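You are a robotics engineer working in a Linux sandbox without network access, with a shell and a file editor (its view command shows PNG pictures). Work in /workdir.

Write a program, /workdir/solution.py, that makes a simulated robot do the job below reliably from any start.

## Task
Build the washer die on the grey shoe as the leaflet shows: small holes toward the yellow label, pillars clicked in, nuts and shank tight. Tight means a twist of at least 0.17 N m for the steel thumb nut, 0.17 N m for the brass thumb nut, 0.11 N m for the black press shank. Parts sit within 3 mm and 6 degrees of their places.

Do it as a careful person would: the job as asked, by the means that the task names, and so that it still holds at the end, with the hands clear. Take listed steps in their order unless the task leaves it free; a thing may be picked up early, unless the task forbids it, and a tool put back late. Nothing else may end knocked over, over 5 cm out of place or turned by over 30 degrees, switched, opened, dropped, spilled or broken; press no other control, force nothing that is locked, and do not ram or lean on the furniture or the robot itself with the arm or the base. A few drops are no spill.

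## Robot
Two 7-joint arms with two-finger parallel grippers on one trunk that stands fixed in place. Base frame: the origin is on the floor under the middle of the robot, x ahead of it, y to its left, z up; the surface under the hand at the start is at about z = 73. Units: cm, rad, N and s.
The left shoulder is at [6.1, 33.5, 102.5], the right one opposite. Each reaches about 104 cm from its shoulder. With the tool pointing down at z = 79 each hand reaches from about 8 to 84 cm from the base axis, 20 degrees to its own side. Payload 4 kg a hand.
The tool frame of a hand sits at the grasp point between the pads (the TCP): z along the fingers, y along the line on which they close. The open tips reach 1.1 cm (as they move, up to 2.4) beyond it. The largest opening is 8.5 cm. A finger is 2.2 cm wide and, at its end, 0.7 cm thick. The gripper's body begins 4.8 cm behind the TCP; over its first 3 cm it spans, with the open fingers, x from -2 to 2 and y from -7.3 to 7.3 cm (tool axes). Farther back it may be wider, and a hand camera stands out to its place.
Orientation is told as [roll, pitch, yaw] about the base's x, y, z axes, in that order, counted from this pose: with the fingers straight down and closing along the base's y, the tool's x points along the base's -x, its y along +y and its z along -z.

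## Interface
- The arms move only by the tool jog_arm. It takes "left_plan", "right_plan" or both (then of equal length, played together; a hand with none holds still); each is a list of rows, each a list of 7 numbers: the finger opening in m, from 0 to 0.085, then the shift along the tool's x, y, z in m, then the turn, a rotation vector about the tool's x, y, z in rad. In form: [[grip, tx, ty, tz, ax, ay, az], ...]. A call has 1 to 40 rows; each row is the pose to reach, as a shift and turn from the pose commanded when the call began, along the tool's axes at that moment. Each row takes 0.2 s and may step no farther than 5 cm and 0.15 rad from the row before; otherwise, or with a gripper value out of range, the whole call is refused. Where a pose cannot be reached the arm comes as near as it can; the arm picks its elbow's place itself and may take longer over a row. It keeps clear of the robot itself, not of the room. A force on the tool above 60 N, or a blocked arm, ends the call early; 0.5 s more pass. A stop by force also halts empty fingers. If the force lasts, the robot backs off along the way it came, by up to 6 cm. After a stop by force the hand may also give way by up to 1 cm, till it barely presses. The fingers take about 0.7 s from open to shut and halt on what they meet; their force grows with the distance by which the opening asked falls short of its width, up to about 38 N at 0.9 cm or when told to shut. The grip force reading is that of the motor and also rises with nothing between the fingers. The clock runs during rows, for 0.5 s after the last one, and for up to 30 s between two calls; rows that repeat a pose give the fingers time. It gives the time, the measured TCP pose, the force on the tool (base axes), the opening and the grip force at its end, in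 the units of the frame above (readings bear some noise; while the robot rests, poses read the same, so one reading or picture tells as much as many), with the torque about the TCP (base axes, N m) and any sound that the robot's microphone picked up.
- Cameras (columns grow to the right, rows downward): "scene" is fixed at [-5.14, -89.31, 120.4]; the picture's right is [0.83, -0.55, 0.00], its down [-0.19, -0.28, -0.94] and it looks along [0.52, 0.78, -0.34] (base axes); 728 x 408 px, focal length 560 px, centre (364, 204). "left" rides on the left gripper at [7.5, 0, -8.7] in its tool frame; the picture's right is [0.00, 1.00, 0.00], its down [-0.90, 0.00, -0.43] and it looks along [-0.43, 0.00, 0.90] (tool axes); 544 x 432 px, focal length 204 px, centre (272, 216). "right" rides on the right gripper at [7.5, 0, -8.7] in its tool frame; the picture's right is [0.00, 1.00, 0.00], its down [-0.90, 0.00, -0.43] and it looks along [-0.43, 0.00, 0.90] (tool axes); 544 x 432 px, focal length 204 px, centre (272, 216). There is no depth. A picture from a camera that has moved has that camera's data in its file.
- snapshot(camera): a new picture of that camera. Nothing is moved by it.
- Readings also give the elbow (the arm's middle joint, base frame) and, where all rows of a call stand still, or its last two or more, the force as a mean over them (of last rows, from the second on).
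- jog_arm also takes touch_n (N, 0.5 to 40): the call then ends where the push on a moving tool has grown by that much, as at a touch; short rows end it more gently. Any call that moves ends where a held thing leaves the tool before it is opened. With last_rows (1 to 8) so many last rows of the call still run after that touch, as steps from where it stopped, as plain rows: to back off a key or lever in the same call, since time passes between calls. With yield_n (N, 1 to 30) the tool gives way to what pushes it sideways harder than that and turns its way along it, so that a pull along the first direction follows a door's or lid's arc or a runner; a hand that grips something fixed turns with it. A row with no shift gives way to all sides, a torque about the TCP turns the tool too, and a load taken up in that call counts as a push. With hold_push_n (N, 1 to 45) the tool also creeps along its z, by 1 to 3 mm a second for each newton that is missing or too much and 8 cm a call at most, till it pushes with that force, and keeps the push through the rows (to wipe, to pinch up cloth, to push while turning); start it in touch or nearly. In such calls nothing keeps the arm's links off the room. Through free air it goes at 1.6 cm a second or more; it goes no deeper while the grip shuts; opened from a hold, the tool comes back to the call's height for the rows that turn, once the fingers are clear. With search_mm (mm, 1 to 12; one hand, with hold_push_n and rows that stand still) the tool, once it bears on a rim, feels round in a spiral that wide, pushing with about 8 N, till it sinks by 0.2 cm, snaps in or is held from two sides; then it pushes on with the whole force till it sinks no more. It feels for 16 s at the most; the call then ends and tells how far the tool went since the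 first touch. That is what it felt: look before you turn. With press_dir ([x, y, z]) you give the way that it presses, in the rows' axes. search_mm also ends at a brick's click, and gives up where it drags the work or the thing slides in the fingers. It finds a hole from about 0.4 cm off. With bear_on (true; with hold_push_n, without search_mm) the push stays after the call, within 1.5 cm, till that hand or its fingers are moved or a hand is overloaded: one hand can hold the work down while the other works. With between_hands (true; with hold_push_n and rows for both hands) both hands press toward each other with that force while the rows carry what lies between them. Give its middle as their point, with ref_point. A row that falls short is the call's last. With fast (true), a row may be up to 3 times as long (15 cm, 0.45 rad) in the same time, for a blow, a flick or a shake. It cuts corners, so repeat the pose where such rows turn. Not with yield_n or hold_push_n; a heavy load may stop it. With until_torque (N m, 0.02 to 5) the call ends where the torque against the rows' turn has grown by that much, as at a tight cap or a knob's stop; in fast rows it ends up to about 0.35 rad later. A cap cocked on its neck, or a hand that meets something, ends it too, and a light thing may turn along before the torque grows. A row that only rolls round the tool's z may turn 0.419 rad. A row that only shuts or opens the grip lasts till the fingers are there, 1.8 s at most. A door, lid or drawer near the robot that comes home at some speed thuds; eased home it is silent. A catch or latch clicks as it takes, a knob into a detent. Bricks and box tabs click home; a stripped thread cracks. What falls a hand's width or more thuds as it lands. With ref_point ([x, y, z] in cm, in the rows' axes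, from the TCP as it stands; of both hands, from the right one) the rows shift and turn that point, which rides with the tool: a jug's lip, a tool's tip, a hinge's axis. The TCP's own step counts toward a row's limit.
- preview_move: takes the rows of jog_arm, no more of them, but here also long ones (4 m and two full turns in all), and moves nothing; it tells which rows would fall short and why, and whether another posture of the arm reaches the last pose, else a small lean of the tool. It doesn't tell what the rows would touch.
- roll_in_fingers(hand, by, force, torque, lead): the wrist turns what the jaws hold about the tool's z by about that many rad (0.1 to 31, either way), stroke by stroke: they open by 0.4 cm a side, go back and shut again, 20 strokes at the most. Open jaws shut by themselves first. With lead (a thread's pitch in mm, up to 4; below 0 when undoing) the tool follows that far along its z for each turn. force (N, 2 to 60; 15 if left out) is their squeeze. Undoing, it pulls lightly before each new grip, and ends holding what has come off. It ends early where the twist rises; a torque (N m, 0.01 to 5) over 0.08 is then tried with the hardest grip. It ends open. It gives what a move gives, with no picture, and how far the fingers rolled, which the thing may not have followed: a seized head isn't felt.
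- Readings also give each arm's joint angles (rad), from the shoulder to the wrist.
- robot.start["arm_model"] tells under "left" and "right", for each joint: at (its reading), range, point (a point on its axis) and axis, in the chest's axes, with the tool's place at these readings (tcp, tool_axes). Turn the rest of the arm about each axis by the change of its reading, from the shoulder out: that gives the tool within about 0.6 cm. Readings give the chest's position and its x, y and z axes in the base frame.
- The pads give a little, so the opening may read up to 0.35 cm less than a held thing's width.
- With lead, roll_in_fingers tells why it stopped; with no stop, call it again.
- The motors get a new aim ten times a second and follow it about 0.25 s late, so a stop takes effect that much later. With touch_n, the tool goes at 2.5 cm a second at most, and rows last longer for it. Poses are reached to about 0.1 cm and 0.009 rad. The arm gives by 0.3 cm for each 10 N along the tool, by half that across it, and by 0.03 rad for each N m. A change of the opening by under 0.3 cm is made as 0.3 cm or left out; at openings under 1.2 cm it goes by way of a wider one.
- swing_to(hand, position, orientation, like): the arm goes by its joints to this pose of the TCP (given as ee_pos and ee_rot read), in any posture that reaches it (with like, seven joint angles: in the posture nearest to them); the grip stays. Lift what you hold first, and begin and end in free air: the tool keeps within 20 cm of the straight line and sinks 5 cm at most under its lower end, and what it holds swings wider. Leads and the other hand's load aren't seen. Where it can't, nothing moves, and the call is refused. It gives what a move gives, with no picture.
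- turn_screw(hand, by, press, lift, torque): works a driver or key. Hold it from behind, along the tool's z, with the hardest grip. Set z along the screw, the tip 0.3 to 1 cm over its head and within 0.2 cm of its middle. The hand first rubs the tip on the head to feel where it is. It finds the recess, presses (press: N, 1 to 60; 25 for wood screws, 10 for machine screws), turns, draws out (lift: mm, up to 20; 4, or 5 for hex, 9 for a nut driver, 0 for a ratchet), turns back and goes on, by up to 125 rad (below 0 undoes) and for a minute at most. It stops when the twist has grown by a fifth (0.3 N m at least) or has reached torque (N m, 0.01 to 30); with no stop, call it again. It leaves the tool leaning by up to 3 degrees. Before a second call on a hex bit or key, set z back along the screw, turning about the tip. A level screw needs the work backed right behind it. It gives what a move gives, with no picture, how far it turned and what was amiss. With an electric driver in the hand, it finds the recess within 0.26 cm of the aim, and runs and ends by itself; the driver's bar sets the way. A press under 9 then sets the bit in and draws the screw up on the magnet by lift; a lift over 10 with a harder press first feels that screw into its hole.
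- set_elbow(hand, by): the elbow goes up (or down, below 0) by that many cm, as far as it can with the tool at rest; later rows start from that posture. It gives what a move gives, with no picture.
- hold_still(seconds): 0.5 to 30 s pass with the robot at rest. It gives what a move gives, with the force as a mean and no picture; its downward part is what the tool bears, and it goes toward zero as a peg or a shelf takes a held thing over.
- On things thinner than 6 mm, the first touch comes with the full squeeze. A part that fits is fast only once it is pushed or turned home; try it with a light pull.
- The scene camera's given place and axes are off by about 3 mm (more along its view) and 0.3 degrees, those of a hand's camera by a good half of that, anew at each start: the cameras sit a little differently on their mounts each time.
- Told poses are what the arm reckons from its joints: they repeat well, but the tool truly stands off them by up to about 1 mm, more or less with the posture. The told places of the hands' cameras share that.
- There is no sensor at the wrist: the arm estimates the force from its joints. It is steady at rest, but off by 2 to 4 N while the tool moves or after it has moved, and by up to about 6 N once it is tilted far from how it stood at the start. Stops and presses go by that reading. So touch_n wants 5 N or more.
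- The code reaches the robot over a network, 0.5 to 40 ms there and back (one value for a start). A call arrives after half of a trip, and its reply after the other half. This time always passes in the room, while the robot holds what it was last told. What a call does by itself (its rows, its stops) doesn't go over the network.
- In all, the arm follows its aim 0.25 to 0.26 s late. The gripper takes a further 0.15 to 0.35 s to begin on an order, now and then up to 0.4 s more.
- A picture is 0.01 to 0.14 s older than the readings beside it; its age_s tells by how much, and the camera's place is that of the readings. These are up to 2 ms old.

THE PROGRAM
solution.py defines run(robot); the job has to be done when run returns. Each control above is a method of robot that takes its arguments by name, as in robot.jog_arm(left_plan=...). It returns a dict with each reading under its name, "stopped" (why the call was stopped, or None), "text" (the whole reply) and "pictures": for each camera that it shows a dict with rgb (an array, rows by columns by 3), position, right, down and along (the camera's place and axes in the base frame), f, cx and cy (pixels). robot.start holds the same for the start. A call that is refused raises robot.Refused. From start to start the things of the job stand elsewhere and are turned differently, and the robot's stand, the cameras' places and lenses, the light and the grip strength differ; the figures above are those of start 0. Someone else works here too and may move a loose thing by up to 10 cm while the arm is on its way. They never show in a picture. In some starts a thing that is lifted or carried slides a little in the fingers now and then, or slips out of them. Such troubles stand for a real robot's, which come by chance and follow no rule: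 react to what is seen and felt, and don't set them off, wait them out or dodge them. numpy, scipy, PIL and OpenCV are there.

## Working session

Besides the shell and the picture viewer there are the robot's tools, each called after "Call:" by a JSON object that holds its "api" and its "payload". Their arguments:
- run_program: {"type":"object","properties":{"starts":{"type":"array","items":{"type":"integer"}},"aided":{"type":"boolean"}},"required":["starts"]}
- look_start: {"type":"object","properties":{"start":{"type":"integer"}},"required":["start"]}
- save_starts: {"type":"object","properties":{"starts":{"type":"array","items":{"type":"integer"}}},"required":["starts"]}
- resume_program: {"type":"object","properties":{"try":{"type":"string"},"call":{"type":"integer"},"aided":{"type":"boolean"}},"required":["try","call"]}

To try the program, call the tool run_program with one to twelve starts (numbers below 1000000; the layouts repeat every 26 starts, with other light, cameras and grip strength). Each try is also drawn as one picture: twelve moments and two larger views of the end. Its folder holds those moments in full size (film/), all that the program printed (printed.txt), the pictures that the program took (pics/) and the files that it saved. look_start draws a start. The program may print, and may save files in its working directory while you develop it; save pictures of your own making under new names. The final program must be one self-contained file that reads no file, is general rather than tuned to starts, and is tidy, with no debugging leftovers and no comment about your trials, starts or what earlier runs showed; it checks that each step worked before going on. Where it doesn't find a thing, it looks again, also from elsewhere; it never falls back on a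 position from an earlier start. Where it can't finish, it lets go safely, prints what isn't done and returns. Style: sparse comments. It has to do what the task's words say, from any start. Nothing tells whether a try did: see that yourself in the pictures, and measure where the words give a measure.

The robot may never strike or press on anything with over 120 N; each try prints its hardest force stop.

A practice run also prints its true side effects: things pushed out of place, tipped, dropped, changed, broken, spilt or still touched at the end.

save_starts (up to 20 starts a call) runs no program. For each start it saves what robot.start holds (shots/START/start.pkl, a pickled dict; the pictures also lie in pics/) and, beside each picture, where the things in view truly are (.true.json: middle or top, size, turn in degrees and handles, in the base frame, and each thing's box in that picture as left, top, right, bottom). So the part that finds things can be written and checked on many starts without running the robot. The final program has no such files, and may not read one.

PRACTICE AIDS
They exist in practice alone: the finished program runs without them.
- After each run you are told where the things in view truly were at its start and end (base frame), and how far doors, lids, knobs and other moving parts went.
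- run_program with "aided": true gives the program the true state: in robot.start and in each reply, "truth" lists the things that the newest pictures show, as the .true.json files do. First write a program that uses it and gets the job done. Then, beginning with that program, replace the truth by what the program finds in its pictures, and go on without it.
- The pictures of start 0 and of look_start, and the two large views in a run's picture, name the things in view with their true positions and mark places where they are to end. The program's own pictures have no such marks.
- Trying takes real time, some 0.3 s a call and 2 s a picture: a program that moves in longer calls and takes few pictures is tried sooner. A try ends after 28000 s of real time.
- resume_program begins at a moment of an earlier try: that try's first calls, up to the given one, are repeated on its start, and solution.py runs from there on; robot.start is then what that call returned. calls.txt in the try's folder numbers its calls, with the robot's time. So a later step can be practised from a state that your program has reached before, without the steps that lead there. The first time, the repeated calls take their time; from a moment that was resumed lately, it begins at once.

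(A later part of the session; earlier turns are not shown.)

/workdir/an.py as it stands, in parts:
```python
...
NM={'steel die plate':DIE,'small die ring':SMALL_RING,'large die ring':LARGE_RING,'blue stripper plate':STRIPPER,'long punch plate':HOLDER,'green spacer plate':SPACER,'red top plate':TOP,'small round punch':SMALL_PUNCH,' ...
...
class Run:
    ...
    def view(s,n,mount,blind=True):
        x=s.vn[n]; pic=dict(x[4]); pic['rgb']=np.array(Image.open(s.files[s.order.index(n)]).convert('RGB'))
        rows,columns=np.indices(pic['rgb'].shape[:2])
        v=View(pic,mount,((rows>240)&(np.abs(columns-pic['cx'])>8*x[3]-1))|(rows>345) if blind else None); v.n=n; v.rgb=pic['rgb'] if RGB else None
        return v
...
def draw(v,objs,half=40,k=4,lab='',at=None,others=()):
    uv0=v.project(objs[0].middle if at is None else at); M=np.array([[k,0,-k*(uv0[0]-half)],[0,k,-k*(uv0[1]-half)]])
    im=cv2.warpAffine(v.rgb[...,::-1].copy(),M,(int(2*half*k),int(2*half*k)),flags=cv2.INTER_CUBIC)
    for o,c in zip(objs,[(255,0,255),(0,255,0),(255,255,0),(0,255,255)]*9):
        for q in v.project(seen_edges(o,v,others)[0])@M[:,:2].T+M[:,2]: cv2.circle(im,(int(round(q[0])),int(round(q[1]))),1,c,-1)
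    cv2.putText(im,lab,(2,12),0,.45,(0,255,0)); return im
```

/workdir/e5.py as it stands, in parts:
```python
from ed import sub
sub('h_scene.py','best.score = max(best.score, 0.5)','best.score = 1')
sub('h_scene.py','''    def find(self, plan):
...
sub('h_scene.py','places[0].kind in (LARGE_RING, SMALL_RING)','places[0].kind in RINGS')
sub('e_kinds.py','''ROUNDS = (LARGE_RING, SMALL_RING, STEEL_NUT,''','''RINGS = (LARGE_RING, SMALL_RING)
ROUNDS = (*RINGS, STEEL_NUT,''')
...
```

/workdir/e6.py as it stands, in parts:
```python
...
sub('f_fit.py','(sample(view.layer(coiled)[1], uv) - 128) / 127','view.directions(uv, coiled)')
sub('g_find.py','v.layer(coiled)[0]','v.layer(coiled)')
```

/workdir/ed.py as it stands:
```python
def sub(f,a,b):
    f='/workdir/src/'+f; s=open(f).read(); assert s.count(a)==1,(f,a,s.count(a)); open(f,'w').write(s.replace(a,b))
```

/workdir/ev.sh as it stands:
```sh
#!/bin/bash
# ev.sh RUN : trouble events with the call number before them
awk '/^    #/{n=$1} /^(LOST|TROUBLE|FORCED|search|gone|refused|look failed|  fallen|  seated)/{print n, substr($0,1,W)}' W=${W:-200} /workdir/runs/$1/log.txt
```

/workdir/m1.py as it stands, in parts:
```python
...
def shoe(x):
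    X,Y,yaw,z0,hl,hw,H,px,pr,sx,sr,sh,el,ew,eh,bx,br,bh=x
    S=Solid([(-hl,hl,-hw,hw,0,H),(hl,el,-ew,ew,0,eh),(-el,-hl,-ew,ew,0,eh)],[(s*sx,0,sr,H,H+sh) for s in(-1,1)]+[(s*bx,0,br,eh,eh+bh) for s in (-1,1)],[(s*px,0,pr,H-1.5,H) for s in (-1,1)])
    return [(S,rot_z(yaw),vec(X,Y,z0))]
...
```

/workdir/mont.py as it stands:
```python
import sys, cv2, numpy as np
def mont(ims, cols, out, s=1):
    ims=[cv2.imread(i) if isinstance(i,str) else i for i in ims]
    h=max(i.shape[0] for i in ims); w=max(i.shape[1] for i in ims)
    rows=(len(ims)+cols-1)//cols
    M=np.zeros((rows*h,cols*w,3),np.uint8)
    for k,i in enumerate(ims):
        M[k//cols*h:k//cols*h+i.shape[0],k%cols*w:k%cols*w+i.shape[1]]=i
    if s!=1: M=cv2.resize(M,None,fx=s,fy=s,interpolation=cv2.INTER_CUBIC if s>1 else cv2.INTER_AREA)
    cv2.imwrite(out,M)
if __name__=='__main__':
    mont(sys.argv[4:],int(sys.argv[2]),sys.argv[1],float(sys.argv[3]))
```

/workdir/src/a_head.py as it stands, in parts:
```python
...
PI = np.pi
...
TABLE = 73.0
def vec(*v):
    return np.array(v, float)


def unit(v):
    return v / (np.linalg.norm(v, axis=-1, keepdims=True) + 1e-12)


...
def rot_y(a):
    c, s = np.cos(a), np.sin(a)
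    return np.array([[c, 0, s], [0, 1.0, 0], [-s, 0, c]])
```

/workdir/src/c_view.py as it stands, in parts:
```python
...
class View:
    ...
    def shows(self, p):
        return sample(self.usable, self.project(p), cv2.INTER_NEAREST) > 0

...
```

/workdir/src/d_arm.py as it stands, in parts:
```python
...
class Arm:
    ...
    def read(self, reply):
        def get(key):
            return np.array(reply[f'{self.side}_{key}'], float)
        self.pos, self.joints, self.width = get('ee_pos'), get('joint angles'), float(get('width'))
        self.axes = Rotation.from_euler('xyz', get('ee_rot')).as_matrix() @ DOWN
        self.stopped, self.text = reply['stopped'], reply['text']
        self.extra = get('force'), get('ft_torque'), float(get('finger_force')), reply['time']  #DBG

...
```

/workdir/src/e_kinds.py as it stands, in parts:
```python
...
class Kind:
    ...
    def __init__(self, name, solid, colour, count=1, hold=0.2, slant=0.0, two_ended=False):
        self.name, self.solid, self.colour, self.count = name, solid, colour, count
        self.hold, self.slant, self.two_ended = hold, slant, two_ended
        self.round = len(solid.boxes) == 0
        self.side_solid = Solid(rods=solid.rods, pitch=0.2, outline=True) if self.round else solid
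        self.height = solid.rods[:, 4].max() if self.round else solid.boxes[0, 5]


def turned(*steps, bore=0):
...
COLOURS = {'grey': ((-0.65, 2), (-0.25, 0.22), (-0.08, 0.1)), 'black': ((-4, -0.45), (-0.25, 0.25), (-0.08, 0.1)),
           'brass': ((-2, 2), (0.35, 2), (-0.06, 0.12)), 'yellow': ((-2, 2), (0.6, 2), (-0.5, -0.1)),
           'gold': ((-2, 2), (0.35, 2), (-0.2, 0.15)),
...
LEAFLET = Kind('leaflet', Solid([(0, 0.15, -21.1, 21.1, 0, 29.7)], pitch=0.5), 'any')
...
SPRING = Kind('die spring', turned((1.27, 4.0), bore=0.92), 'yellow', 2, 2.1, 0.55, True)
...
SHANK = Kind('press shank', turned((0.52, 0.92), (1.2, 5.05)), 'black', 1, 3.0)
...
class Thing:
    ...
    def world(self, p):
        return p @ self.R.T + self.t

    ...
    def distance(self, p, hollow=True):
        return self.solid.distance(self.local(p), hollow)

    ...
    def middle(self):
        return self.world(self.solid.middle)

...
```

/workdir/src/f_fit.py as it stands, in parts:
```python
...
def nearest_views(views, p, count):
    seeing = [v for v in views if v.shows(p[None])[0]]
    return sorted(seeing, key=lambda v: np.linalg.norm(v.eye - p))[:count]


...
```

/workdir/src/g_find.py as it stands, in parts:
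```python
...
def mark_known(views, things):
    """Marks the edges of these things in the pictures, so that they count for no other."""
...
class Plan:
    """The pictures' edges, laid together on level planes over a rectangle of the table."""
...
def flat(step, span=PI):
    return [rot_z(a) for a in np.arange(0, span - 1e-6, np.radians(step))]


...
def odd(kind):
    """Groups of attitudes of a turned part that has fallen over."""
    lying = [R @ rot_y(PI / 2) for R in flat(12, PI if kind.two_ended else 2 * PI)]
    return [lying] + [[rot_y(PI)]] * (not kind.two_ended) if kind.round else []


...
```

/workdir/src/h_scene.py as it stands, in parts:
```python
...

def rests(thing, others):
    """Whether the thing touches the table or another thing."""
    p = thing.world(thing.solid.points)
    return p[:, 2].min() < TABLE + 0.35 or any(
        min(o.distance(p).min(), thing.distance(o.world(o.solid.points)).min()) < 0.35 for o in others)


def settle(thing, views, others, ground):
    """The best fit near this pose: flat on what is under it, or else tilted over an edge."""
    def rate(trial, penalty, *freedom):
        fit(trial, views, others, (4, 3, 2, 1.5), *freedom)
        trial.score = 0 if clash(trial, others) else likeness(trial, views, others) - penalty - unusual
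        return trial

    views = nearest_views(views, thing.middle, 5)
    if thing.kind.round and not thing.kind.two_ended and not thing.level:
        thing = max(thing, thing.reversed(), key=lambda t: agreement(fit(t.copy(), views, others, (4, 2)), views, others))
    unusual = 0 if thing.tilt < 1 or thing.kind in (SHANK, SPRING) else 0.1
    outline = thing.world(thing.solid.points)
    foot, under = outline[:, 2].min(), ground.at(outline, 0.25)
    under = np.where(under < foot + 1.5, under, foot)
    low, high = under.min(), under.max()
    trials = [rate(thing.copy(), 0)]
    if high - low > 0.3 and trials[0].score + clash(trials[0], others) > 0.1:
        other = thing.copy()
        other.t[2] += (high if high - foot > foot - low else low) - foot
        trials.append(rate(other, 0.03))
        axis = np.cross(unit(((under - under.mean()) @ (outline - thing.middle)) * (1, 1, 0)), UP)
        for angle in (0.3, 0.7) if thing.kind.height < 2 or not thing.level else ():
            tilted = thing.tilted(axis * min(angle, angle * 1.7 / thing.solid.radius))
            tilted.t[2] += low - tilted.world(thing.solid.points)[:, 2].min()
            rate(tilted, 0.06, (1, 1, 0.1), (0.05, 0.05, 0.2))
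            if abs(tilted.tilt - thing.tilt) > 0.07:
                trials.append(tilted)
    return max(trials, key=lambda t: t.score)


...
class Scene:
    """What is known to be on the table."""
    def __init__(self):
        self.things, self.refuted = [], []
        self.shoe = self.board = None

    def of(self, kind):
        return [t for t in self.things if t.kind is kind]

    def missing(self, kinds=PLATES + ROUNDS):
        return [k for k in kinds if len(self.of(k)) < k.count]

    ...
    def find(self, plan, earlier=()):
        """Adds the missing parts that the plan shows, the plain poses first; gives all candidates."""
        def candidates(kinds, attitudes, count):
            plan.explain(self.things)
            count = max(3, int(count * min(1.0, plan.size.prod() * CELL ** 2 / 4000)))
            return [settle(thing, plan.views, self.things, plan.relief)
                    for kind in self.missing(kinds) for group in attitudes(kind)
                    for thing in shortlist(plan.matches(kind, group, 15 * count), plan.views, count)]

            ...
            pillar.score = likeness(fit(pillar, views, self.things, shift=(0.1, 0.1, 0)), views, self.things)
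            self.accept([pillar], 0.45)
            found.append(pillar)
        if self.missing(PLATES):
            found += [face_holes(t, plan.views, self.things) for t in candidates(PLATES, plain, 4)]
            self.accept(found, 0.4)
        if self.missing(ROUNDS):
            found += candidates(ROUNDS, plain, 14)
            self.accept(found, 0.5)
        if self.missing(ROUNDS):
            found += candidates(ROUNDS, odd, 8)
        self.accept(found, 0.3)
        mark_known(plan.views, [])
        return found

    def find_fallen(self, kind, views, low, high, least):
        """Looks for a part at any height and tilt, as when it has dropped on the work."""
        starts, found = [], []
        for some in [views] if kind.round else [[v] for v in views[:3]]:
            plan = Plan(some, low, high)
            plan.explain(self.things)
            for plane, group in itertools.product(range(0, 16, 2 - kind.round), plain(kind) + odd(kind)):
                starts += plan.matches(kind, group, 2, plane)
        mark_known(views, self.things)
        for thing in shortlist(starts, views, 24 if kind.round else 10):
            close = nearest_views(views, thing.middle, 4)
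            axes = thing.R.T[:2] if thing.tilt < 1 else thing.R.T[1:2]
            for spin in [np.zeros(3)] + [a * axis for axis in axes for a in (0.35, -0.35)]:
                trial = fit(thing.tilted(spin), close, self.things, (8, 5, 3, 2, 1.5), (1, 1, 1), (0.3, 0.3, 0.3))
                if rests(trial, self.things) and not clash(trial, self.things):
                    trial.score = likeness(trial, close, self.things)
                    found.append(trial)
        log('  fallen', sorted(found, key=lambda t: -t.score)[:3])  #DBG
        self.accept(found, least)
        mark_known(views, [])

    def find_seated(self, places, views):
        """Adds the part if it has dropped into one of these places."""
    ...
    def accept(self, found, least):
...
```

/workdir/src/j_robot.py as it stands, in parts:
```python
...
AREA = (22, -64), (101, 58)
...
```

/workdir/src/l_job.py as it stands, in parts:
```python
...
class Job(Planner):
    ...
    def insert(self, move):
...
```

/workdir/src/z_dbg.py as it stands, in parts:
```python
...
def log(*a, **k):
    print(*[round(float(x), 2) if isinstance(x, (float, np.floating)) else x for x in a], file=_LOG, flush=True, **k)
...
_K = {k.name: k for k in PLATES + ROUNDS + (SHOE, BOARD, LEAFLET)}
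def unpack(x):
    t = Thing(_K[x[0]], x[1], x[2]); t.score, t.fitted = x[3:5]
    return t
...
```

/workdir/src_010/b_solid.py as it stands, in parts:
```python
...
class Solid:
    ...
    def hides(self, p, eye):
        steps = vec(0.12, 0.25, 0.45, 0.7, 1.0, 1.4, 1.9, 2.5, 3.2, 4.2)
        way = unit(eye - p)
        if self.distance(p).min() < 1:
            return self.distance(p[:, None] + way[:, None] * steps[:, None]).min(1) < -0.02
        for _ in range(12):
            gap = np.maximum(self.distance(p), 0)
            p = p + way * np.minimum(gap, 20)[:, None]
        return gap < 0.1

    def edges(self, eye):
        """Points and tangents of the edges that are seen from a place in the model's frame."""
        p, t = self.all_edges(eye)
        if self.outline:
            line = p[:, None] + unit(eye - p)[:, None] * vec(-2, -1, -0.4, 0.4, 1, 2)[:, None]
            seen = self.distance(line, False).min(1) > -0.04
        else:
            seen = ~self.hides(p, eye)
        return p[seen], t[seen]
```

View /workdir/v/e.png

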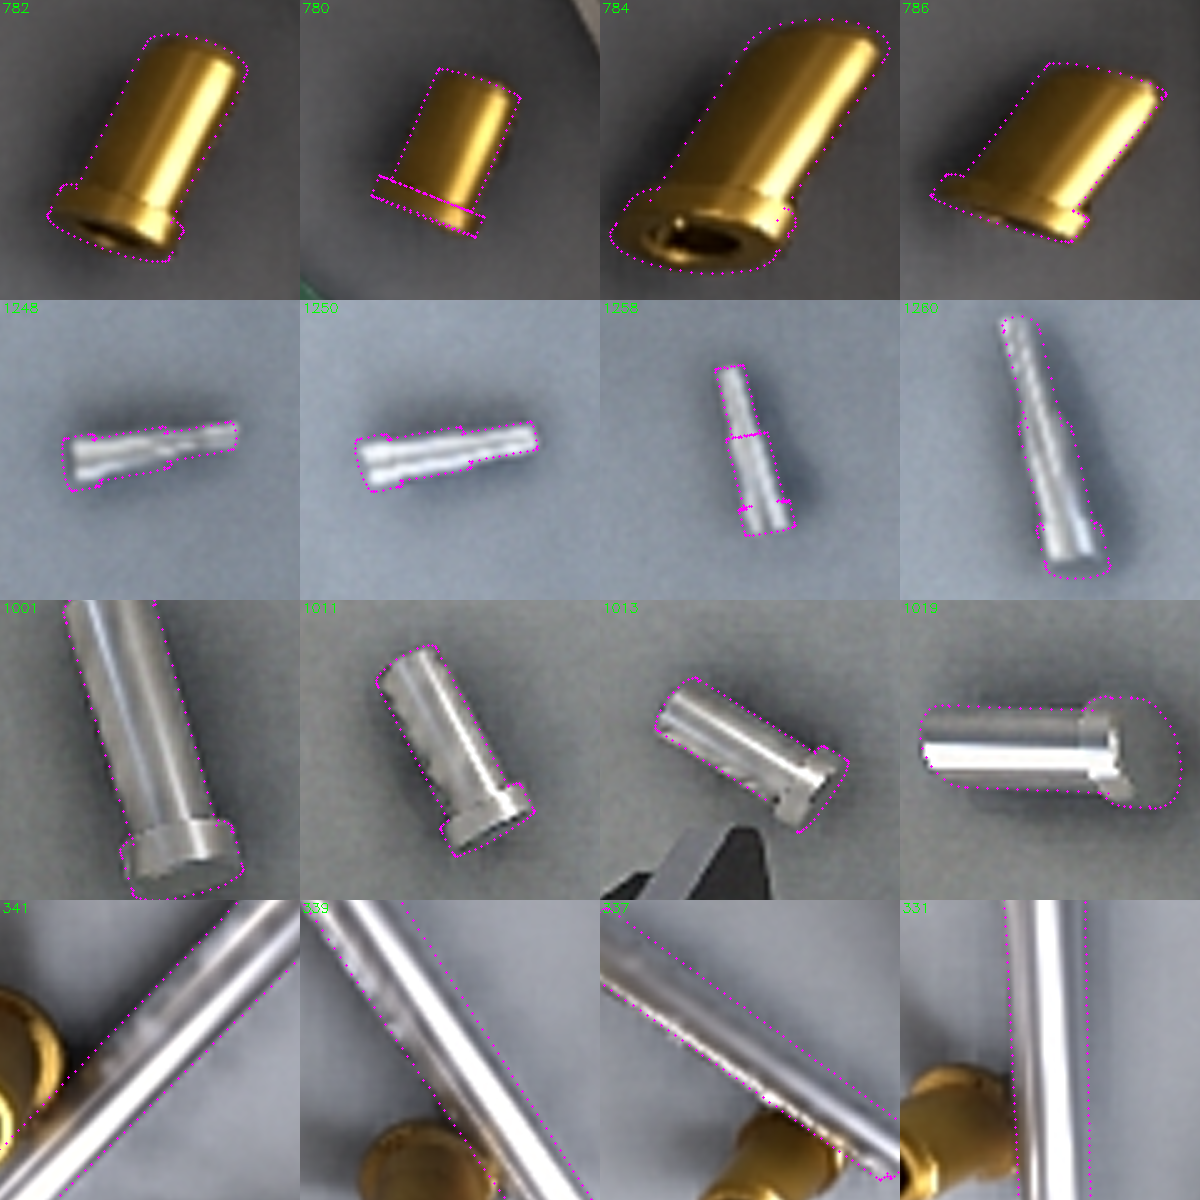

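```bash
cd /workdir && cat b1.py b3.py src/a_head.py; ls runs | tr '\n' ' '; du -sh runs; df -h /workdir | tail -1; for s in 0 2 8 9; do echo "== $s"; W=130 ./ev.sh 014_start$s | grep -v 'fallen\|seated' | head -40; done
```

```text
# replay of the survey's detection on the pictures of a run
import an,resource
from an import *
an.RGB=False
def survey(name,verbose=True):
    r=Run(name); M={'left':np.zeros(6),'right':np.zeros(6)}; mounts=list(M.values())
    L=open(r.dir+'/log.txt').read().split('\n')
    def upto(tag):
        n=0
        for l in L:
            if l.startswith(tag): return n
            if l.startswith('    #'): n=int(l.split()[0][1:])
        return n
    n1,n2=upto('fixtures'),upto('mounts')
    V=[r.view(n,M[r.vn[n][2]]) for n in r.order if n<=n2 and r.order.index(n)<len(r.files)]
    S=Scene(); ok=S.find_fixtures(Plan([v for v in V if v.n<=n1],*AREA),mounts)
    calibrate([S.shoe,S.board],V,mounts); found=S.find(Plan(V,*AREA))
    calibrate([t for t in S.things if t.level and t.score>.55 or t is S.shoe],V,mounts)
    return r,S,V,found,M
if __name__=='__main__':
  for name in sys.argv[1:]:
    t0=time.time(); r,S,V,found,M=survey(name)
    print(name,len(V),'views',f'{time.time()-t0:.0f}s','rss',resource.getrusage(0).ru_maxrss//1024,'missing',[k.name for k in S.missing()])
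    print('  ',' '.join(f'{t.kind.name.split()[0][:2]}{t.kind.name.split()[-1][:3]}:{t.score:.2f}' for t in S.things))
# seat hypotheses: with the part there, and with the seat still empty
from an import *
for name in sys.argv[1:]:
    r=Run(name); out={}
    N=[x for x in r.notes if x[0]=='seated']
    for a,b in zip(N,N[1:]+[None]):
        v=r.view(a[1],a[5]); S=Scene(); S.things=[unpack(t) for t in a[8]]; me=unpack(a[7])
        def score(things,t):
            t=fit(t.copy(),[v],things,(3,2,1.5),(.03,.03,.15),(0,0,0))
            return round(float(likeness(t,[v],things)),2) if v.shows(t.middle[None])[0] else None
        rest=[t for t in S.things if not(t.kind is me.kind and np.linalg.norm(t.t-me.t)<.01)]
        out.setdefault(me.kind.name,[[],[]])[0].append(score(rest,me))
        if b:
            nx=unpack(b[7])
            if not any(t.kind is nx.kind and np.linalg.norm(t.t-nx.t)<.01 for t in S.things): out.setdefault(nx.kind.name,[[],[]])[1].append(score(S.things,nx))
    print(name,out)
"""Builds the washer die on the grey shoe.

Things are found by fitting the edges of solid models to hand-camera pictures.
Units are cm, rad and N, in the base frame unless a name says otherwise.
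"""
import collections
import contextlib
import copy
import dataclasses
import functools
import itertools
import re

import cv2
import numpy as np
from scipy import ndimage
from scipy.spatial.transform import Rotation

cv2.setNumThreads(1)

PI = np.pi
UP = np.array([0.0, 0.0, 1.0])
TABLE = 73.0


def vec(*v):
    return np.array(v, float)


def unit(v):
    return v / (np.linalg.norm(v, axis=-1, keepdims=True) + 1e-12)


def wrap(a):
    return (a + PI) % (2 * PI) - PI


def turn(v):
    return Rotation.from_rotvec(v).as_matrix()


def rot_z(a):
    c, s = np.cos(a), np.sin(a)
    return np.array([[c, -s, 0], [s, c, 0], [0, 0, 1.0]])


def rot_y(a):
    c, s = np.cos(a), np.sin(a)
    return np.array([[c, 0, s], [0, 1.0, 0], [-s, 0, c]])


002_start1 003_start0 004_start0 005_start0 006_start1 006_start10 006_start11 006_start12 006_start2 006_start3 006_start4 006_start5 006_start6 006_start7 006_start8 006_start9 007_start0 008_start0 009_start0 009_start1 009_start8 009_start9 010_start0 010_start1 010_start10 010_start11 010_start12 010_start2 010_start3 010_start4 010_start5 010_start6 010_start7 010_start9 011_start5 012_start5 013_start5 014_start0 014_start1 014_start10 014_start11 014_start12 014_start2 014_start3 014_start4 014_start5 014_start6 014_start7 014_start9 2.5G	runs
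/dev/vda        252G  3.9G   78G   5% /
== 0
#119 FORCED DROP die plate
#122 LOST the die plate slipped out
#133 search 15 [<die plate [53.17  0.54 75.8 ] tilt 0 yaw -85.8 s 0.71>] missing []
#178 FORCED DROP large die ring
#181 LOST the large die ring slipped out
#194 search 15 [] missing ['large die ring']
#204 search 24 [] missing ['large die ring']
#299 search 200 [] missing ['large die ring']
#319 search 15 [] missing ['large die ring']
#329 search 24 [] missing ['large die ring']
#423 search 200 [] missing ['large die ring']
== 2
#182 LOST the large die ring stands proud
#193 search 15 [] missing ['large die ring']
#203 search 24 [<large die ring [80.74 11.67 76.01] tilt 89 yaw 154.1 s 0.47>] missing []
#307 search 200 [<large die ring [58.05 13.97 76.29] tilt 30 yaw -0.6 s 0.43>] missing []
#333 LOST the steel thumb nut is not where it was
#341 search 15 [] missing ['steel thumb nut']
#352 search 24 [] missing ['steel thumb nut']
#446 search 200 [<steel thumb nut [38.94 12.69 74.5 ] tilt 0 yaw 0.0 s 0.70>] missing []
#480 LOST the large die ring seems out of reach
#492 search 15 [<large die ring [58.11 14.   75.98] tilt 0 yaw -90.0 s 1.00>] missing []
#501 LOST the large die ring stands proud
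#513 search 15 [<large die ring [58.12 14.03 75.8 ] tilt 0 yaw -90.0 s 1.00>] missing []
#513 LOST the large die ring seems out of reach
#524 search 15 [] missing ['large die ring']
#534 search 24 [] missing ['large die ring']
#628 search 200 [] missing ['large die ring']
#643 search 15 [] missing ['large die ring']
#653 search 24 [] missing ['large die ring']
#747 search 200 [] missing ['large die ring']
== 8
== 9
#129 LOST the die plate could not be reached
#140 search 15 [<die plate [34.73  1.85 73.6 ] tilt 0 yaw 81.7 s 0.70>] missing []
#665 FORCED DROP spacer plate
#668 LOST the spacer plate slipped out
#680 search 15 [<spacer plate [46.29 10.55 73.4 ] tilt 0 yaw 64.6 s 0.69>] missing []
#725 FORCED DROP top plate
#728 LOST the top plate slipped out
#740 search 15 [<top plate [37.93  4.89 73.6 ] tilt 0 yaw -93.0 s 0.85>] missing []
#785 FORCED DROP brass thumb nut
#788 LOST the brass thumb nut slipped out
#799 search 15 [<brass thumb nut [56.32 -1.74 83.7 ] tilt 0 yaw -0.0 s 0.38>] missing []
#906 FORCED DROP press shank
#909 LOST the press shank slipped out
#920 search 15 [<press shank [56.35  3.84 85.53] tilt 0 yaw -0.0 s 0.50>] missing []awk: fatal: cannot open file `/workdir/runs/014_start8/log.txt' for reading: No such file or directory
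```

```bash
cd /workdir && grep -n -v '^    #' runs/014_start2/log.txt | awk -F: '$1>150' | sed -n '1,200p' | grep -A14 'search 200 \[<large' | cut -c1-260 | head -40; grep 'steel thumb' runs/014_start2/log.txt | head -3 | cut -c1-200
```

```text
383:search 200 [<large die ring [58.05 13.97 76.29] tilt 30 yaw -0.6 s 0.43>] missing []
384:faint [<large die ring [58.05 13.97 76.29] tilt 30 yaw -0.6 s 0.43>] missing []
390:faint [] missing []
391:  checkpoint 312 rss 276
392:MOVE <spacer plate [69.15 15.82 73.4 ] tilt 0 yaw 68.2 s 0.64> left <spacer plate [40.  14.  73.4] tilt 0 yaw 0.0 s 0.00> cost 1.47 slant 0 across 0 low 0.16 play 1.8
396:  seen <spacer plate [69.09 15.86 73.4 ] tilt 0 yaw 68.2 s 0.77> moved [-0.05  0.03 -0.  ]
400:  gripped 5.4 off [-0.02 -0.02 -0.02]
407:  held: moved 0.05 [-0.04  0.01 -0.  ] spin [ 0.  -0.   0.1] score 0.58
411:  set spacer plate [ 0.02 -0.01 -0.03]
414:  checkpoint 329 rss 276
415:MOVE <steel thumb nut [69.92 14.34 74.5 ] tilt 0 yaw 0.0 s 0.65> left <steel thumb nut [42.   2.  73.7] tilt 0 yaw 0.0 s 0.00> cost 0.02 slant 0 across 0 low 0.45 play 1.8
420:  seen <steel thumb nut [70.07 14.15 74.5 ] tilt 0 yaw 0.0 s 0.01> moved [ 0.15 -0.19 -0.  ]
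421:LOST the steel thumb nut is not where it was
422:  checkpoint 333 rss 276
431:  fallen [<steel thumb nut [79.59 11.44 77.31] tilt 87 yaw 164.2 s 0.34>, <steel thumb nut [79.52 11.39 77.47] tilt 88 yaw 172.1 s 0.34>, <steel thumb nut [84.59 23.24 79.88] tilt 20 yaw -3.6 s 0.34>]
  <steel thumb nut [ 63.3 -19.8  74.6] tilt 0 yaw 0.0 s 0.80>
  <steel thumb nut [69.92 14.34 74.5 ] tilt 0 yaw 0.0 s 0.65>
MOVE <steel thumb nut [69.92 14.34 74.5 ] tilt 0 yaw 0.0 s 0.65> left <steel thumb nut [42.   2.  73.7] tilt 0 yaw 0.0 s 0.00> cost 0.02 slant 0 across 0 low 0.45 play 1.8
```

```bash
cd /workdir && cp -r src src_014 && cat ed.py && cat > ep.py <<'E'
# search episodes of the recorded runs -> episodes.pkl
from an import *
out=[]
for d in sorted(glob.glob('runs/01[0-9]_start*')+glob.glob('runs/02[0-9]_start*')):
    name=os.path.basename(d)
    if not os.path.exists(d+'/log.txt') or name[:3] in('011','012','013'): continue
    r=Run(name); L=open(d+'/log.txt').read().split('\n'); n=0; cp=None; cur=None
    states={}
    for x in r.notes:
        if x[0]=='state': states[x[1]]=x
    for l in L:
        if l.startswith('    #'): n=int(l.split()[0][1:])
        if l.startswith('  checkpoint'):
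            if cur and cur['stages']: cur['end']=n; out.append(cur)
            cur=dict(run=name,n0=int(l.split()[1]),stages=[])
        if l.startswith('search') and cur: cur['stages'].append(n)
    if cur and cur['stages']: cur['end']=n; out.append(cur)
    for e in out:
        if e['run']!=name: continue
        st=states[e['n0']]; things=[unpack(t) for t in st[2]]; S=Scene(); S.things=things
        e['lost']=st[7][-1] if len(st)>7 and st[7] else None
        e['kind']=e['lost'][1] if e['lost'] else ([k.name for k in S.missing()] or [None])[0]
        T={}
        for m in r.order:
            if e['n0']<m<=e['end']:
                for t in r.vn[m][5] or []:
                    k=NM.get(t['name'])
                    if k and k.name==e['kind'] and all(np.linalg.norm(o.middle-t['centre'])>1.2 for o in S.of(k)): T=t
        e['truth']=T
        print(len([x for x in out if 'truth' in x])-1,name,e['n0'],e['stages'],e['end'],e['kind'],e['lost'] and e['lost'][0][:2].round(),T.get('centre'),T.get('tilt'))
pickle.dump(out,open('episodes.pkl','wb'))
E
python3 ep.py
```

```text
def sub(f,a,b):
    f='/workdir/src/'+f; s=open(f).read(); assert s.count(a)==1,(f,a,s.count(a)); open(f,'w').write(s.replace(a,b))
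0 010_start0 129 [137] 137 die plate [32. 14.] [36.7, 8.4, 73.6] 0
1 010_start10 147 [155] 155 die plate [49. 14.] [48.5, 23.3, 73.6] 0
2 010_start10 294 [302] 324 small punch [57.  7.] [56.5, 6.6, 75.4] 0
3 010_start10 327 [335, 366, 460] 485 small punch [57.  7.] [56.5, 6.6, 75.4] 0
4 010_start10 820 [827] 835 small punch None [56.5, 6.6, 75.4] 0
5 010_start10 996 [1002, 1012, 1106] 1121 press shank None None None
6 010_start2 457 [467, 477, 568] 573 guide pillar [56. 21.] [55.9, 21.1, 79.4] 20
7 010_start2 582 [592, 602, 695] 731 guide pillar [ 46. -62.] [55.9, 21.1, 79.4] 20
8 010_start2 731 [740] 747 guide pillar None [55.9, 21.1, 79.4] 20
9 010_start2 750 [761, 771, 864] 869 guide pillar [70. -7.] [55.9, 21.1, 79.4] 20
10 010_start2 876 [886, 896, 989] 1013 guide pillar [ 46. -62.] [55.9, 21.1, 79.4] 20
11 010_start2 1013 [1022, 1035, 1126] 1126 guide pillar None [55.9, 21.1, 79.4] 20
12 010_start2 1133 [1143, 1153, 1246] 1269 guide pillar [ 46. -62.] [55.9, 21.1, 79.4] 20
13 010_start2 1269 [1278] 1278 guide pillar None [55.9, 21.1, 79.4] 20
14 010_start2 1281 [1289, 1299, 1392] 1392 guide pillar [ 70. -12.] [55.9, 21.1, 79.4] 20
15 010_start2 1399 [1409, 1419, 1512] 1528 guide pillar [ 46. -62.] [55.9, 21.1, 79.4] 20
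16 010_start2 1528 [1535, 1548, 1639] 1639 guide pillar None [55.9, 21.1, 79.4] 20
17 010_start2 1646 [1656, 1666, 1759] 1777 guide pillar [ 46. -62.] [55.9, 21.1, 79.4] 20
18 010_start2 1777 [1786] 1786 guide pillar None [55.9, 21.1, 79.4] 20
19 010_start2 1789 [1797, 1807, 1900] 1900 guide pillar [ 70. -12.] [55.9, 21.1, 79.4] 20
20 010_start2 1907 [1917, 1927, 2020] 2047 guide pillar [ 46. -62.] [55.9, 21.1, 79.4] 20
21 010_start2 2047 [2056] 2056 guide pillar None [55.9, 21.1, 79.4] 20
22 010_start2 2059 [2067, 2077, 2170] 2170 guide pillar [ 70. -12.] [55.9, 21.1, 79.4] 20
23 010_start2 2177 [2187, 2197, 2290] 2311 guide pillar [ 46. -62.] [55.9, 21.1, 79.4] 20
24 010_start2 2311 [2319, 2332, 2423] 2423 guide pillar None [55.9, 21.1, 79.4] 20
25 010_start2 2430 [2440, 2450, 2543] 2561 guide pillar [ 46. -62.] [55.9, 21.1, 79.4] 20
26 010_start2 2561 [2570, 2583, 2674] 2674 guide pillar None [55.9, 21.1, 79.4] 20
27 010_start3 344 [352] 352 stripper plate [47. 26.] [47.5, 26.7, 73.5] 0
28 010_start3 416 [423] 423 steel thumb nut [ 57. -48.] None None
29 010_start3 518 [526] 526 die spring [ 68. -46.] [65.4, -40.9, 75.2] 90
30 010_start3 910 [918] 918 brass thumb nut [ 67. -27.] None None
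31 010_start5 611 [619, 629, 720] 731 punch plate [50.  7.] [50.8, 11.8, 82.3] 18
32 010_start5 731 [739, 749, 842] 855 punch plate None [50.8, 11.8, 82.3] 18
33 010_start7 490 [498] 502 guide pillar [ 42. -36.] None None
34 014_start0 122 [133] 133 die plate [51.  0.] [53.2, 0.6, 75.8] 0
35 014_start0 181 [194, 204, 299] 308 large die ring [58. -1.] [58.1, -0.8, 76.4] 90
36 014_start0 308 [319, 329, 423] 431 large die ring None [58.1, -0.8, 76.4] 90
37 014_start1 156 [164] 164 large die ring [ 59. -15.] [61.2, -7.1, 74.5] 0
38 014_start1 331 [338] 338 steel thumb nut [36.  0.] None None
39 014_start1 821 [828] 828 brass thumb nut [ 42. -31.] [40.2, -31.0, 74.2] 90
40 014_start1 839 [847] 847 brass thumb nut [ 43. -27.] [44.9, -23.0, 74.2] 90
41 014_start1 924 [932, 942] 942 press shank [ 43. -17.] None None
42 014_start10 134 [145] 145 die plate [49. 14.] [50.0, 22.4, 73.6] 0
43 014_start10 191 [199] 199 large die ring [ 63. -29.] [62.7, -28.6, 74.5] 0
44 014_start10 208 [216] 216 large die ring [ 63. -29.] [62.8, -28.5, 74.5] 0
45 014_start10 542 [555] 555 die spring [71.  2.] [70.2, 1.5, 75.0] 0
46 014_start10 584 [595] 599 small punch [57.  7.] [56.5, 6.6, 75.4] 0
47 014_start10 604 [615] 619 small punch [57.  7.] [56.5, 6.6, 75.4] 0
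48 014_start10 624 [635] 639 small punch [57.  7.] [56.5, 6.6, 75.4] 0
49 014_start10 839 [850] 850 spacer plate [66. 15.] [50.8, 5.4, 73.4] 0
50 014_start10 950 [962] 962 brass thumb nut [48.  3.] None None
51 014_start10 1043 [1056] 1056 press shank [50.  3.] None None
52 014_start12 228 [235] 235 stripper plate [51. 43.] [44.8, 35.8, 73.5] 0
53 014_start2 182 [193, 203, 307] 312 large die ring [58. 14.] [58.1, 14.0, 76.4] 32
54 014_start2 333 [341, 352, 446] 446 steel thumb nut [70. 14.] None None
55 014_start2 480 [492] 492 large die ring [58. 14.] [58.1, 14.0, 76.4] 32
56 014_start2 501 [513] 513 large die ring [58. 14.] [58.1, 13.9, 76.4] 32
57 014_start2 513 [524, 534, 628] 633 large die ring [58. 14.] [58.1, 13.9, 76.4] 32
58 014_start2 633 [643, 653, 747] 755 large die ring None [58.1, 13.9, 76.4] 32
59 014_start3 326 [337, 356, 452] 457 guide pillar [58.  2.] [44.1, -6.6, 73.8] 90
60 014_start3 609 [617, 627] 627 guide pillar [50. -7.] [44.2, 0.6, 78.0] 0
61 014_start3 676 [687] 687 die spring [57.  1.] [45.4, -2.4, 74.3] 90
62 014_start3 767 [778, 788, 884] 892 guide bush [58.  2.] [75.9, -5.3, 74.3] 96
63 014_start3 915 [925, 935, 1031] 1041 guide bush None None None
64 014_start6 181 [189] 189 large die ring [ 38. -21.] [34.3, -21.3, 73.6] 180
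65 014_start7 198 [210, 220] 224 large die ring [63.  9.] [63.0, 9.0, 76.4] 32
66 014_start7 275 [287, 297] 301 large die ring [63.  9.] [63.0, 8.9, 76.4] 32
67 014_start7 329 [340] 340 large die ring [53. 20.] [54.0, 16.1, 73.6] 0
68 014_start7 380 [398] 398 small die ring [81. 11.] [75.9, 4.0, 73.6] 0
69 014_start7 609 [620] 620 die spring [51. 12.] [46.8, 13.5, 74.3] 90
70 014_start7 729 [736] 740 guide bush [ 35. -14.] [41.7, -19.7, 74.3] 96
71 014_start7 801 [813] 813 punch plate [56.  9.] [46.5, 9.7, 74.5] 129
72 014_start7 822 [834] 834 punch plate [49.  9.] [49.1, 8.8, 75.1] 0
73 014_start7 899 [907] 914 large punch [74. -8.] [71.3, 4.8, 74.1] 86
74 014_start7 942 [957] 961 large punch [47.  6.] [49.5, 7.9, 74.1] 86
75 014_start7 996 [1009, 1019, 1114] 1121 large punch [63.  9.] [76.9, 3.1, 74.1] 86
76 014_start7 1189 [1201, 1211, 1306] 1316 small punch None [40.3, -25.8, 73.6] 86
77 014_start9 129 [140] 140 die plate [42.  6.] [34.7, 1.9, 73.6] 0
78 014_start9 668 [680] 680 spacer plate [52.  5.] [46.3, 10.6, 73.4] 180
79 014_start9 728 [740] 740 top plate [52.  5.] [38.0, 4.9, 73.6] 0
80 014_start9 788 [799] 803 brass thumb nut [57. -1.] None None
81 014_start9 909 [920] 920 press shank [56.  4.] None None
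```

```bash
cd /workdir && python3 - <<'E'
from ed import sub
sub('b_solid.py','''            line = p[:, None] + unit(eye - p)[:, None] * vec(-2, -1, -0.4, 0.4, 1, 2)[:, None]
            seen = self.distance(line, False).min(1) > -0.04
''','''            way = unit(eye - p)
            line = p[:, None] + way[:, None] * vec(-2, -1, -0.4, 0.4, 1, 2)[:, None]
            aside = 0.05 * unit(np.cross(way, t))[:, None]
            seen = np.maximum(*(self.distance(line + s * aside, False).min(1) for s in (1, -1))) > 0.01
''')
sub('e_kinds.py','''        self.height = solid.rods[:, 4].max() if self.round else solid.boxes[0, 5]
''','''        self.height = solid.rods[:, 4].max() if self.round else solid.boxes[0, 5]
        self.lying = min(map(rot_y, PI / 2 + np.arange(-15, 16) / 100), key=lambda R: ((solid.middle - solid.points) @ R[2]).max())
''')
sub('g_find.py','lying = [R @ rot_y(PI / 2) for R','lying = [R @ kind.lying for R')
E
cat > b5.py <<'E'
# b5.py EP... : hypotheses of a search episode, stage by stage
import an
from an import *
an.RGB=False
E=pickle.load(open('episodes.pkl','rb'))
def load(i,upto):
    e=E[i]; r=Run(e['run']); st=[x for x in r.notes if x[0]=='state' and x[1]==e['n0']][-1]
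    S=Scene(); S.things=[unpack(t) for t in st[2]]; S.shoe,S.board=S.things[:2]
    V=[r.view(n,st[3][r.vn[n][2]=='right']) for n in r.order if e['n0']<n<=upto and r.order.index(n)<len(r.files)]
    return e,r,S,V,_K[e['kind']]
if __name__=='__main__':
  for a in sys.argv[1:]:
    i,k=map(int,a.split(':')) if ':' in a else (int(a),0)
    e,r,S,V,kind=load(i,E[i]['stages'][k] if k<3 else E[i]['end']); t0=time.time()
    near=e['lost'][0] if e['lost'] else S.shoe.t; span=(15,24,200,200)[k]
    area=np.maximum(near[:2]-span,AREA[0]),np.minimum(near[:2]+span,AREA[1]); T=e['truth']
    def show(tag,found):
        found=sorted([t for t in found if t.kind is kind],key=lambda t:-t.score)
        good=[t for t in found if T and np.linalg.norm(t.middle-T['centre'])<0.6]
        bad=[t for t in found if t not in good and not(T and np.linalg.norm(t.middle-T['centre'])<2)]
        print('   ',tag,f'{time.time()-t0:.0f}s','true',good[:1],'other',bad[:1])
    print(a,e['run'],e['kind'],len(V),'views',T.get('centre'),T.get('tilt'))
    S.dropped={kind}; known=list(S.things); show('find',S.find(Plan(V,*area))); S.things=known
    if not os.environ.get('NF'): show('fall',S.find_fallen(kind,V,*area))
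E
python3 - <<'E'
import sys; sys.path.insert(0,'/workdir')
from ed import sub
sub('h_scene.py','''def rests(thing, others):
    """Whether the thing touches the table or another thing."""
    p = thing.world(thing.solid.points)
    return p[:, 2].min() < TABLE + 0.35 or any(
        min(o.distance(p).min(), thing.distance(o.world(o.solid.points)).min()) < 0.35 for o in others)
''','''def rests(thing, others):
    """Whether the thing touches the table or other things on all sides of its middle."""
    p = thing.world(np.vstack([thing.solid.points, thing.solid.core]))
    touches = [p[p[:, 2] < TABLE + 0.4]]
    for other in others:
        if other.kind is not LEAFLET and other.distance(thing.middle, False) < thing.solid.radius + 0.4:
            q = other.world(other.solid.points)
            touches += [p[other.distance(p) < 0.4], q[thing.distance(q) < 0.4]]
    around = (np.vstack(touches) - thing.middle) @ np.array([R[0] for R in flat(45, 2 * PI)]).T
    return around.max(0, initial=-1).min() > -0.4
''')
sub('h_scene.py','def settle(thing, views, others, ground):','def settle(thing, views, others, ground, dropped):')
sub('h_scene.py','thing.kind in (SHANK, SPRING) else','thing.kind in (SHANK, SPRING, *dropped) else')
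sub('h_scene.py','self.things, plan.relief)','self.things, plan.relief, self.dropped)')
sub('h_scene.py','self.things, self.refuted = [], []','self.things, self.refuted, self.dropped = [], [], set()')
sub('h_scene.py','self.accept(found, 0.5)','self.accept([t for t in found if t.kind not in self.dropped], 0.5)')
sub('h_scene.py','def find_fallen(self, kind, views, low, high, least):','def find_fallen(self, kind, views, low, high):')
sub('h_scene.py','''        self.accept(found, least)
        mark_known(views, [])
''','''        mark_known(views, [])
        return found
''')
sub('e_kinds.py',"'brass': ((-2, 2), (0.35, 2), (-0.06, 0.12))","'brass': ((-2, 2), (0.35, 2), (-0.12, 0.12))")
E
(python3 b5.py 35 53 65 66 39 40 59 59:1 60 60:1 61 > o1.txt 2>&1 &  python3 b5.py 62:1 70 73 74 75 76:2 46 71 6 > o2.txt 2>&1; wait); cat o1.txt o2.txt | cut -c1-200
```

```text
Traceback (most recent call last):
  File "/workdir/b5.py", line 14, in <module>
    e,r,S,V,kind=load(i,E[i]['stages'][k] if k<3 else E[i]['end']); t0=time.time()
                 ~~~~^^^^^^^^^^^^^^^^^^^^^^^^^^^^^^^^^^^^^^^^^^^^^
  File "/workdir/b5.py", line 10, in load
    return e,r,S,V,_K[e['kind']]
                   ^^
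NameError: name '_K' is not defined
Traceback (most recent call last):
  File "/workdir/b5.py", line 14, in <module>
    e,r,S,V,kind=load(i,E[i]['stages'][k] if k<3 else E[i]['end']); t0=time.time()
                 ~~~~^^^^^^^^^^^^^^^^^^^^^^^^^^^^^^^^^^^^^^^^^^^^^
  File "/workdir/b5.py", line 10, in load
    return e,r,S,V,_K[e['kind']]
                   ^^
NameError: name '_K' is not defined
```

```bash
cd /workdir && sed -i "s/_K\[e\['kind'\]\]/an._K[e['kind']]/" b5.py && (python3 b5.py 35 53 65 66 39 40 59 59:1 60 60:1 61 > o1.txt 2>&1 &  python3 b5.py 62:1 70 73 74 75 76:2 46 71 6 > o2.txt 2>&1; wait); cat o1.txt o2.txt | grep -v '^  fallen' | cut -c1-200
```

```text
35 014_start0 large die ring 5 views [58.1, -0.8, 76.4] 90
    find 2s true [] other [<large die ring [ 63.75 -12.17  74.25] tilt 90 yaw 66.8 s 0.26>]
    fall 12s true [] other [<large die ring [ 64.28 -12.38  74.12] tilt 69 yaw 71.9 s 0.14>]
53 014_start2 large die ring 5 views [58.1, 14.0, 76.4] 32
    find 1s true [] other [<large die ring [57.12 11.96 77.65] tilt 90 yaw -18.1 s 0.00>]
    fall 9s true [<large die ring [58.07 13.95 76.28] tilt 35 yaw -0.5 s 0.41>] other [<large die ring [68.46 23.23 78.39] tilt 30 yaw 6.6 s 0.04>]
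65 014_start7 large die ring 5 views [63.0, 9.0, 76.4] 32
    find 2s true [] other [<large die ring [62.65 -2.04 74.75] tilt 90 yaw -74.2 s 0.15>]
    fall 16s true [<large die ring [63.04  9.09 76.47] tilt 27 yaw -4.4 s 0.43>] other [<large die ring [51.22  3.93 74.86] tilt 28 yaw -0.9 s 0.07>]
66 014_start7 large die ring 5 views [63.0, 8.9, 76.4] 32
    find 1s true [] other [<large die ring [62.73 -2.14 74.75] tilt 90 yaw -90.1 s 0.08>]
    fall 16s true [<large die ring [63.    8.97 76.31] tilt 31 yaw -0.6 s 0.44>] other [<large die ring [73.12 15.43 73.27] tilt 2 yaw -0.5 s 0.26>]
39 014_start1 brass thumb nut 3 views [40.2, -31.0, 74.2] 90
    find 1s true [<brass thumb nut [ 40.26 -31.04  74.2 ] tilt 90 yaw -161.0 s 0.85>] other [<brass thumb nut [ 52.18 -33.13  74.6 ] tilt 0 yaw -0.0 s 0.08>]
    fall 8s true [<brass thumb nut [ 40.26 -31.04  74.18] tilt 90 yaw 130.6 s 0.85>] other [<brass thumb nut [ 44.99 -34.12  74.66] tilt 23 yaw -2.0 s 0.03>]
40 014_start1 brass thumb nut 3 views [44.9, -23.0, 74.2] 90
    find 1s true [<brass thumb nut [ 44.89 -23.    74.2 ] tilt 90 yaw -12.5 s 0.80>] other [<brass thumb nut [ 56.38 -32.82  74.6 ] tilt 0 yaw 0.0 s 0.00>]
    fall 9s true [<brass thumb nut [ 44.9  -23.    74.23] tilt 92 yaw -18.5 s 0.81>] other [<brass thumb nut [ 45.92 -33.57  75.37] tilt 23 yaw -0.2 s 0.01>]
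59 014_start3 guide pillar 5 views [44.1, -6.6, 73.8] 90
    find 3s true [] other [<guide pillar [ 69.92 -24.94  78.9 ] tilt 0 yaw 0.1 s 0.31>]
    fall 21s true [] other [<guide pillar [52.92 -8.84 75.71] tilt 95 yaw -90.8 s 0.21>]
59:1 014_start3 guide pillar 14 views [44.1, -6.6, 73.8] 90
    find 4s true [] other [<guide pillar [ 69.93 -29.92  78.9 ] tilt 0 yaw -0.3 s 0.54>]
    fall 19s true [<guide pillar [43.99 -6.62 73.87] tilt 92 yaw -60.1 s 0.41>] other [<guide pillar [ 79.06 -21.11  77.86] tilt 3 yaw -0.0 s 0.01>]
60 014_start3 guide pillar 3 views [44.2, 0.6, 78.0] 0
    find 1s true [] other [<guide pillar [40.1   1.99 73.8 ] tilt 90 yaw 163.8 s 0.29>]
    fall 12s true [] other [<guide pillar [ 37.86 -12.41  77.77] tilt 5 yaw -0.2 s 0.10>]
60:1 014_start3 guide pillar 8 views [44.2, 0.6, 78.0] 0
    find 4s true [<guide pillar [44.12  0.59 78.  ] tilt 0 yaw -0.0 s 0.60>] other [<guide pillar [ 54.35 -26.64  74.7 ] tilt 90 yaw 87.2 s 0.34>]
    fall 19s true [] other [<guide pillar [ 65.42 -26.07  74.81] tilt 90 yaw -96.1 s 0.37>]
61 014_start3 die spring 5 views [45.4, -2.4, 74.3] 90
    find 1s true [<die spring [45.23 -2.4  74.22] tilt 90 yaw -23.6 s 0.89>] other [<die spring [ 43.16 -10.85  74.22] tilt 90 yaw -57.0 s 0.00>]
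    fall 6s true [<die spring [45.21 -2.37 74.28] tilt 97 yaw -23.2 s 0.90>] other []
62:1 014_start3 guide bush 10 views [75.9, -5.3, 74.3] 96
    find 5s true [<guide bush [75.71 -5.12 74.33] tilt 96 yaw -139.1 s 0.48>] other [<guide bush [ 62.72 -22.06  75.87] tilt 0 yaw 0.0 s 0.10>]
    fall 18s true [<guide bush [75.91 -5.33 73.98] tilt 96 yaw -157.3 s 0.60>] other [<guide bush [ 67.47 -22.16  75.83] tilt 172 yaw -180.0 s 0.10>]
70 014_start7 guide bush 3 views [41.7, -19.7, 74.3] 96
    find 1s true [<guide bush [ 41.79 -19.72  74.33] tilt 96 yaw -42.6 s 0.73>] other [<guide bush [ 39.99 -25.66  74.33] tilt 96 yaw -99.9 s 0.05>]
    fall 7s true [<guide bush [ 41.81 -19.73  74.29] tilt 98 yaw -54.5 s 0.72>] other [<guide bush [ 39.95 -25.68  74.36] tilt 75 yaw 84.3 s 0.09>]
73 014_start7 large punch 3 views [71.3, 4.8, 74.1] 86
    find 3s true [<large punch [71.21  4.7  74.08] tilt 86 yaw 7.6 s 0.64>] other [<large punch [64.69 -0.43 83.43] tilt 0 yaw 0.0 s 0.17>]
    fall 13s true [<large punch [71.19  4.7  74.1 ] tilt 90 yaw -93.6 s 0.62>] other [<large punch [87.59  0.98 75.26] tilt 161 yaw -179.9 s 0.19>]
74 014_start7 large punch 5 views [49.5, 7.9, 74.1] 86
    find 5s true [<large punch [49.52  8.   74.08] tilt 86 yaw 89.3 s 0.56>] other [<large punch [59.9  -9.07 74.98] tilt 94 yaw 85.5 s 0.08>]
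    fall 21s true [<large punch [49.51  8.06 74.09] tilt 80 yaw 84.9 s 0.51>] other [<large punch [52.22 -5.83 76.99] tilt 160 yaw 179.9 s 0.12>]
75 014_start7 large punch 5 views [76.9, 3.1, 74.1] 86
    find 7s true [<large punch [77.07  3.1  74.08] tilt 94 yaw 147.0 s 0.41>] other [<large punch [62.09 20.16 75.94] tilt 0 yaw 0.0 s 0.15>]
    fall 23s true [] other [<large punch [74.26  4.05 75.81] tilt 173 yaw 180.0 s 0.19>]
76:2 014_start7 small punch 46 views [40.3, -25.8, 73.6] 86
    find 12s true [<small punch [ 40.41 -25.88  73.63] tilt 86 yaw -80.4 s 0.44>] other [<small punch [ 37.65 -58.96  73.63] tilt 86 yaw 86.5 s 0.28>]
    fall 43s true [<small punch [ 40.41 -25.86  73.7 ] tilt 84 yaw -87.6 s 0.46>] other [<small punch [ 37.63 -59.1   73.21] tilt 83 yaw 84.6 s 0.30>]
46 014_start10 small punch 3 views [56.5, 6.6, 75.4] 0
    find 2s true [<small punch [56.56  6.61 75.43] tilt 0 yaw -0.0 s 0.36>] other [<small punch [54.46 -3.84 73.63] tilt 86 yaw -67.8 s 0.15>]
    fall 13s true [<small punch [56.56  6.63 75.41] tilt 1 yaw -0.5 s 0.37>] other [<small punch [60.23 17.65 77.66] tilt 157 yaw 180.0 s 0.20>]
71 014_start7 punch plate 5 views [46.5, 9.7, 74.5] 129
    find 5s true [] other [<punch plate [48.09 12.32 75.1 ] tilt 0 yaw -107.3 s 0.12>]
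    fall 29s true [] other [<punch plate [48.19  9.26 76.36] tilt 29 yaw 74.0 s 0.47>]
6 010_start2 guide pillar 3 views [55.9, 21.1, 79.4] 20
    find 1s true [] other [<guide pillar [51.92 10.94 73.8 ] tilt 90 yaw 109.5 s 0.14>]
    fall 15s true [] other [<guide pillar [53.26 12.94 76.62] tilt 78 yaw 84.4 s 0.15>]
```

```bash
cd /workdir && python3 - <<'E'
from b5 import *
an.RGB=True
ims=[]
for i,k in ((60,0),(6,0),(35,0),(59,0)):
    e,r,S,V,kind=load(i,E[i]['stages'][k]); p=vec(*e['truth']['centre'])
    vs=[v for v in V if v.shows(p[None])[0]]
    print(i,len(V),len(vs),[round(np.linalg.norm(v.eye-p)) for v in vs])
    vs=(nearest_views(V,p,4)*4)[:4]
    ims+=[draw(v,[],60 if i!=35 else 25,2.5 if i!=35 else 6,f'{i} {v.n}',at=p) for v in vs]
mont(ims,4,'v/a.png')
E
```

```text
60 3 3 [23, 29, 25]
6 3 3 [22, 22, 22]
35 5 5 [25, 25, 25, 21, 21]
59 5 4 [36, 31, 32, 30]
```

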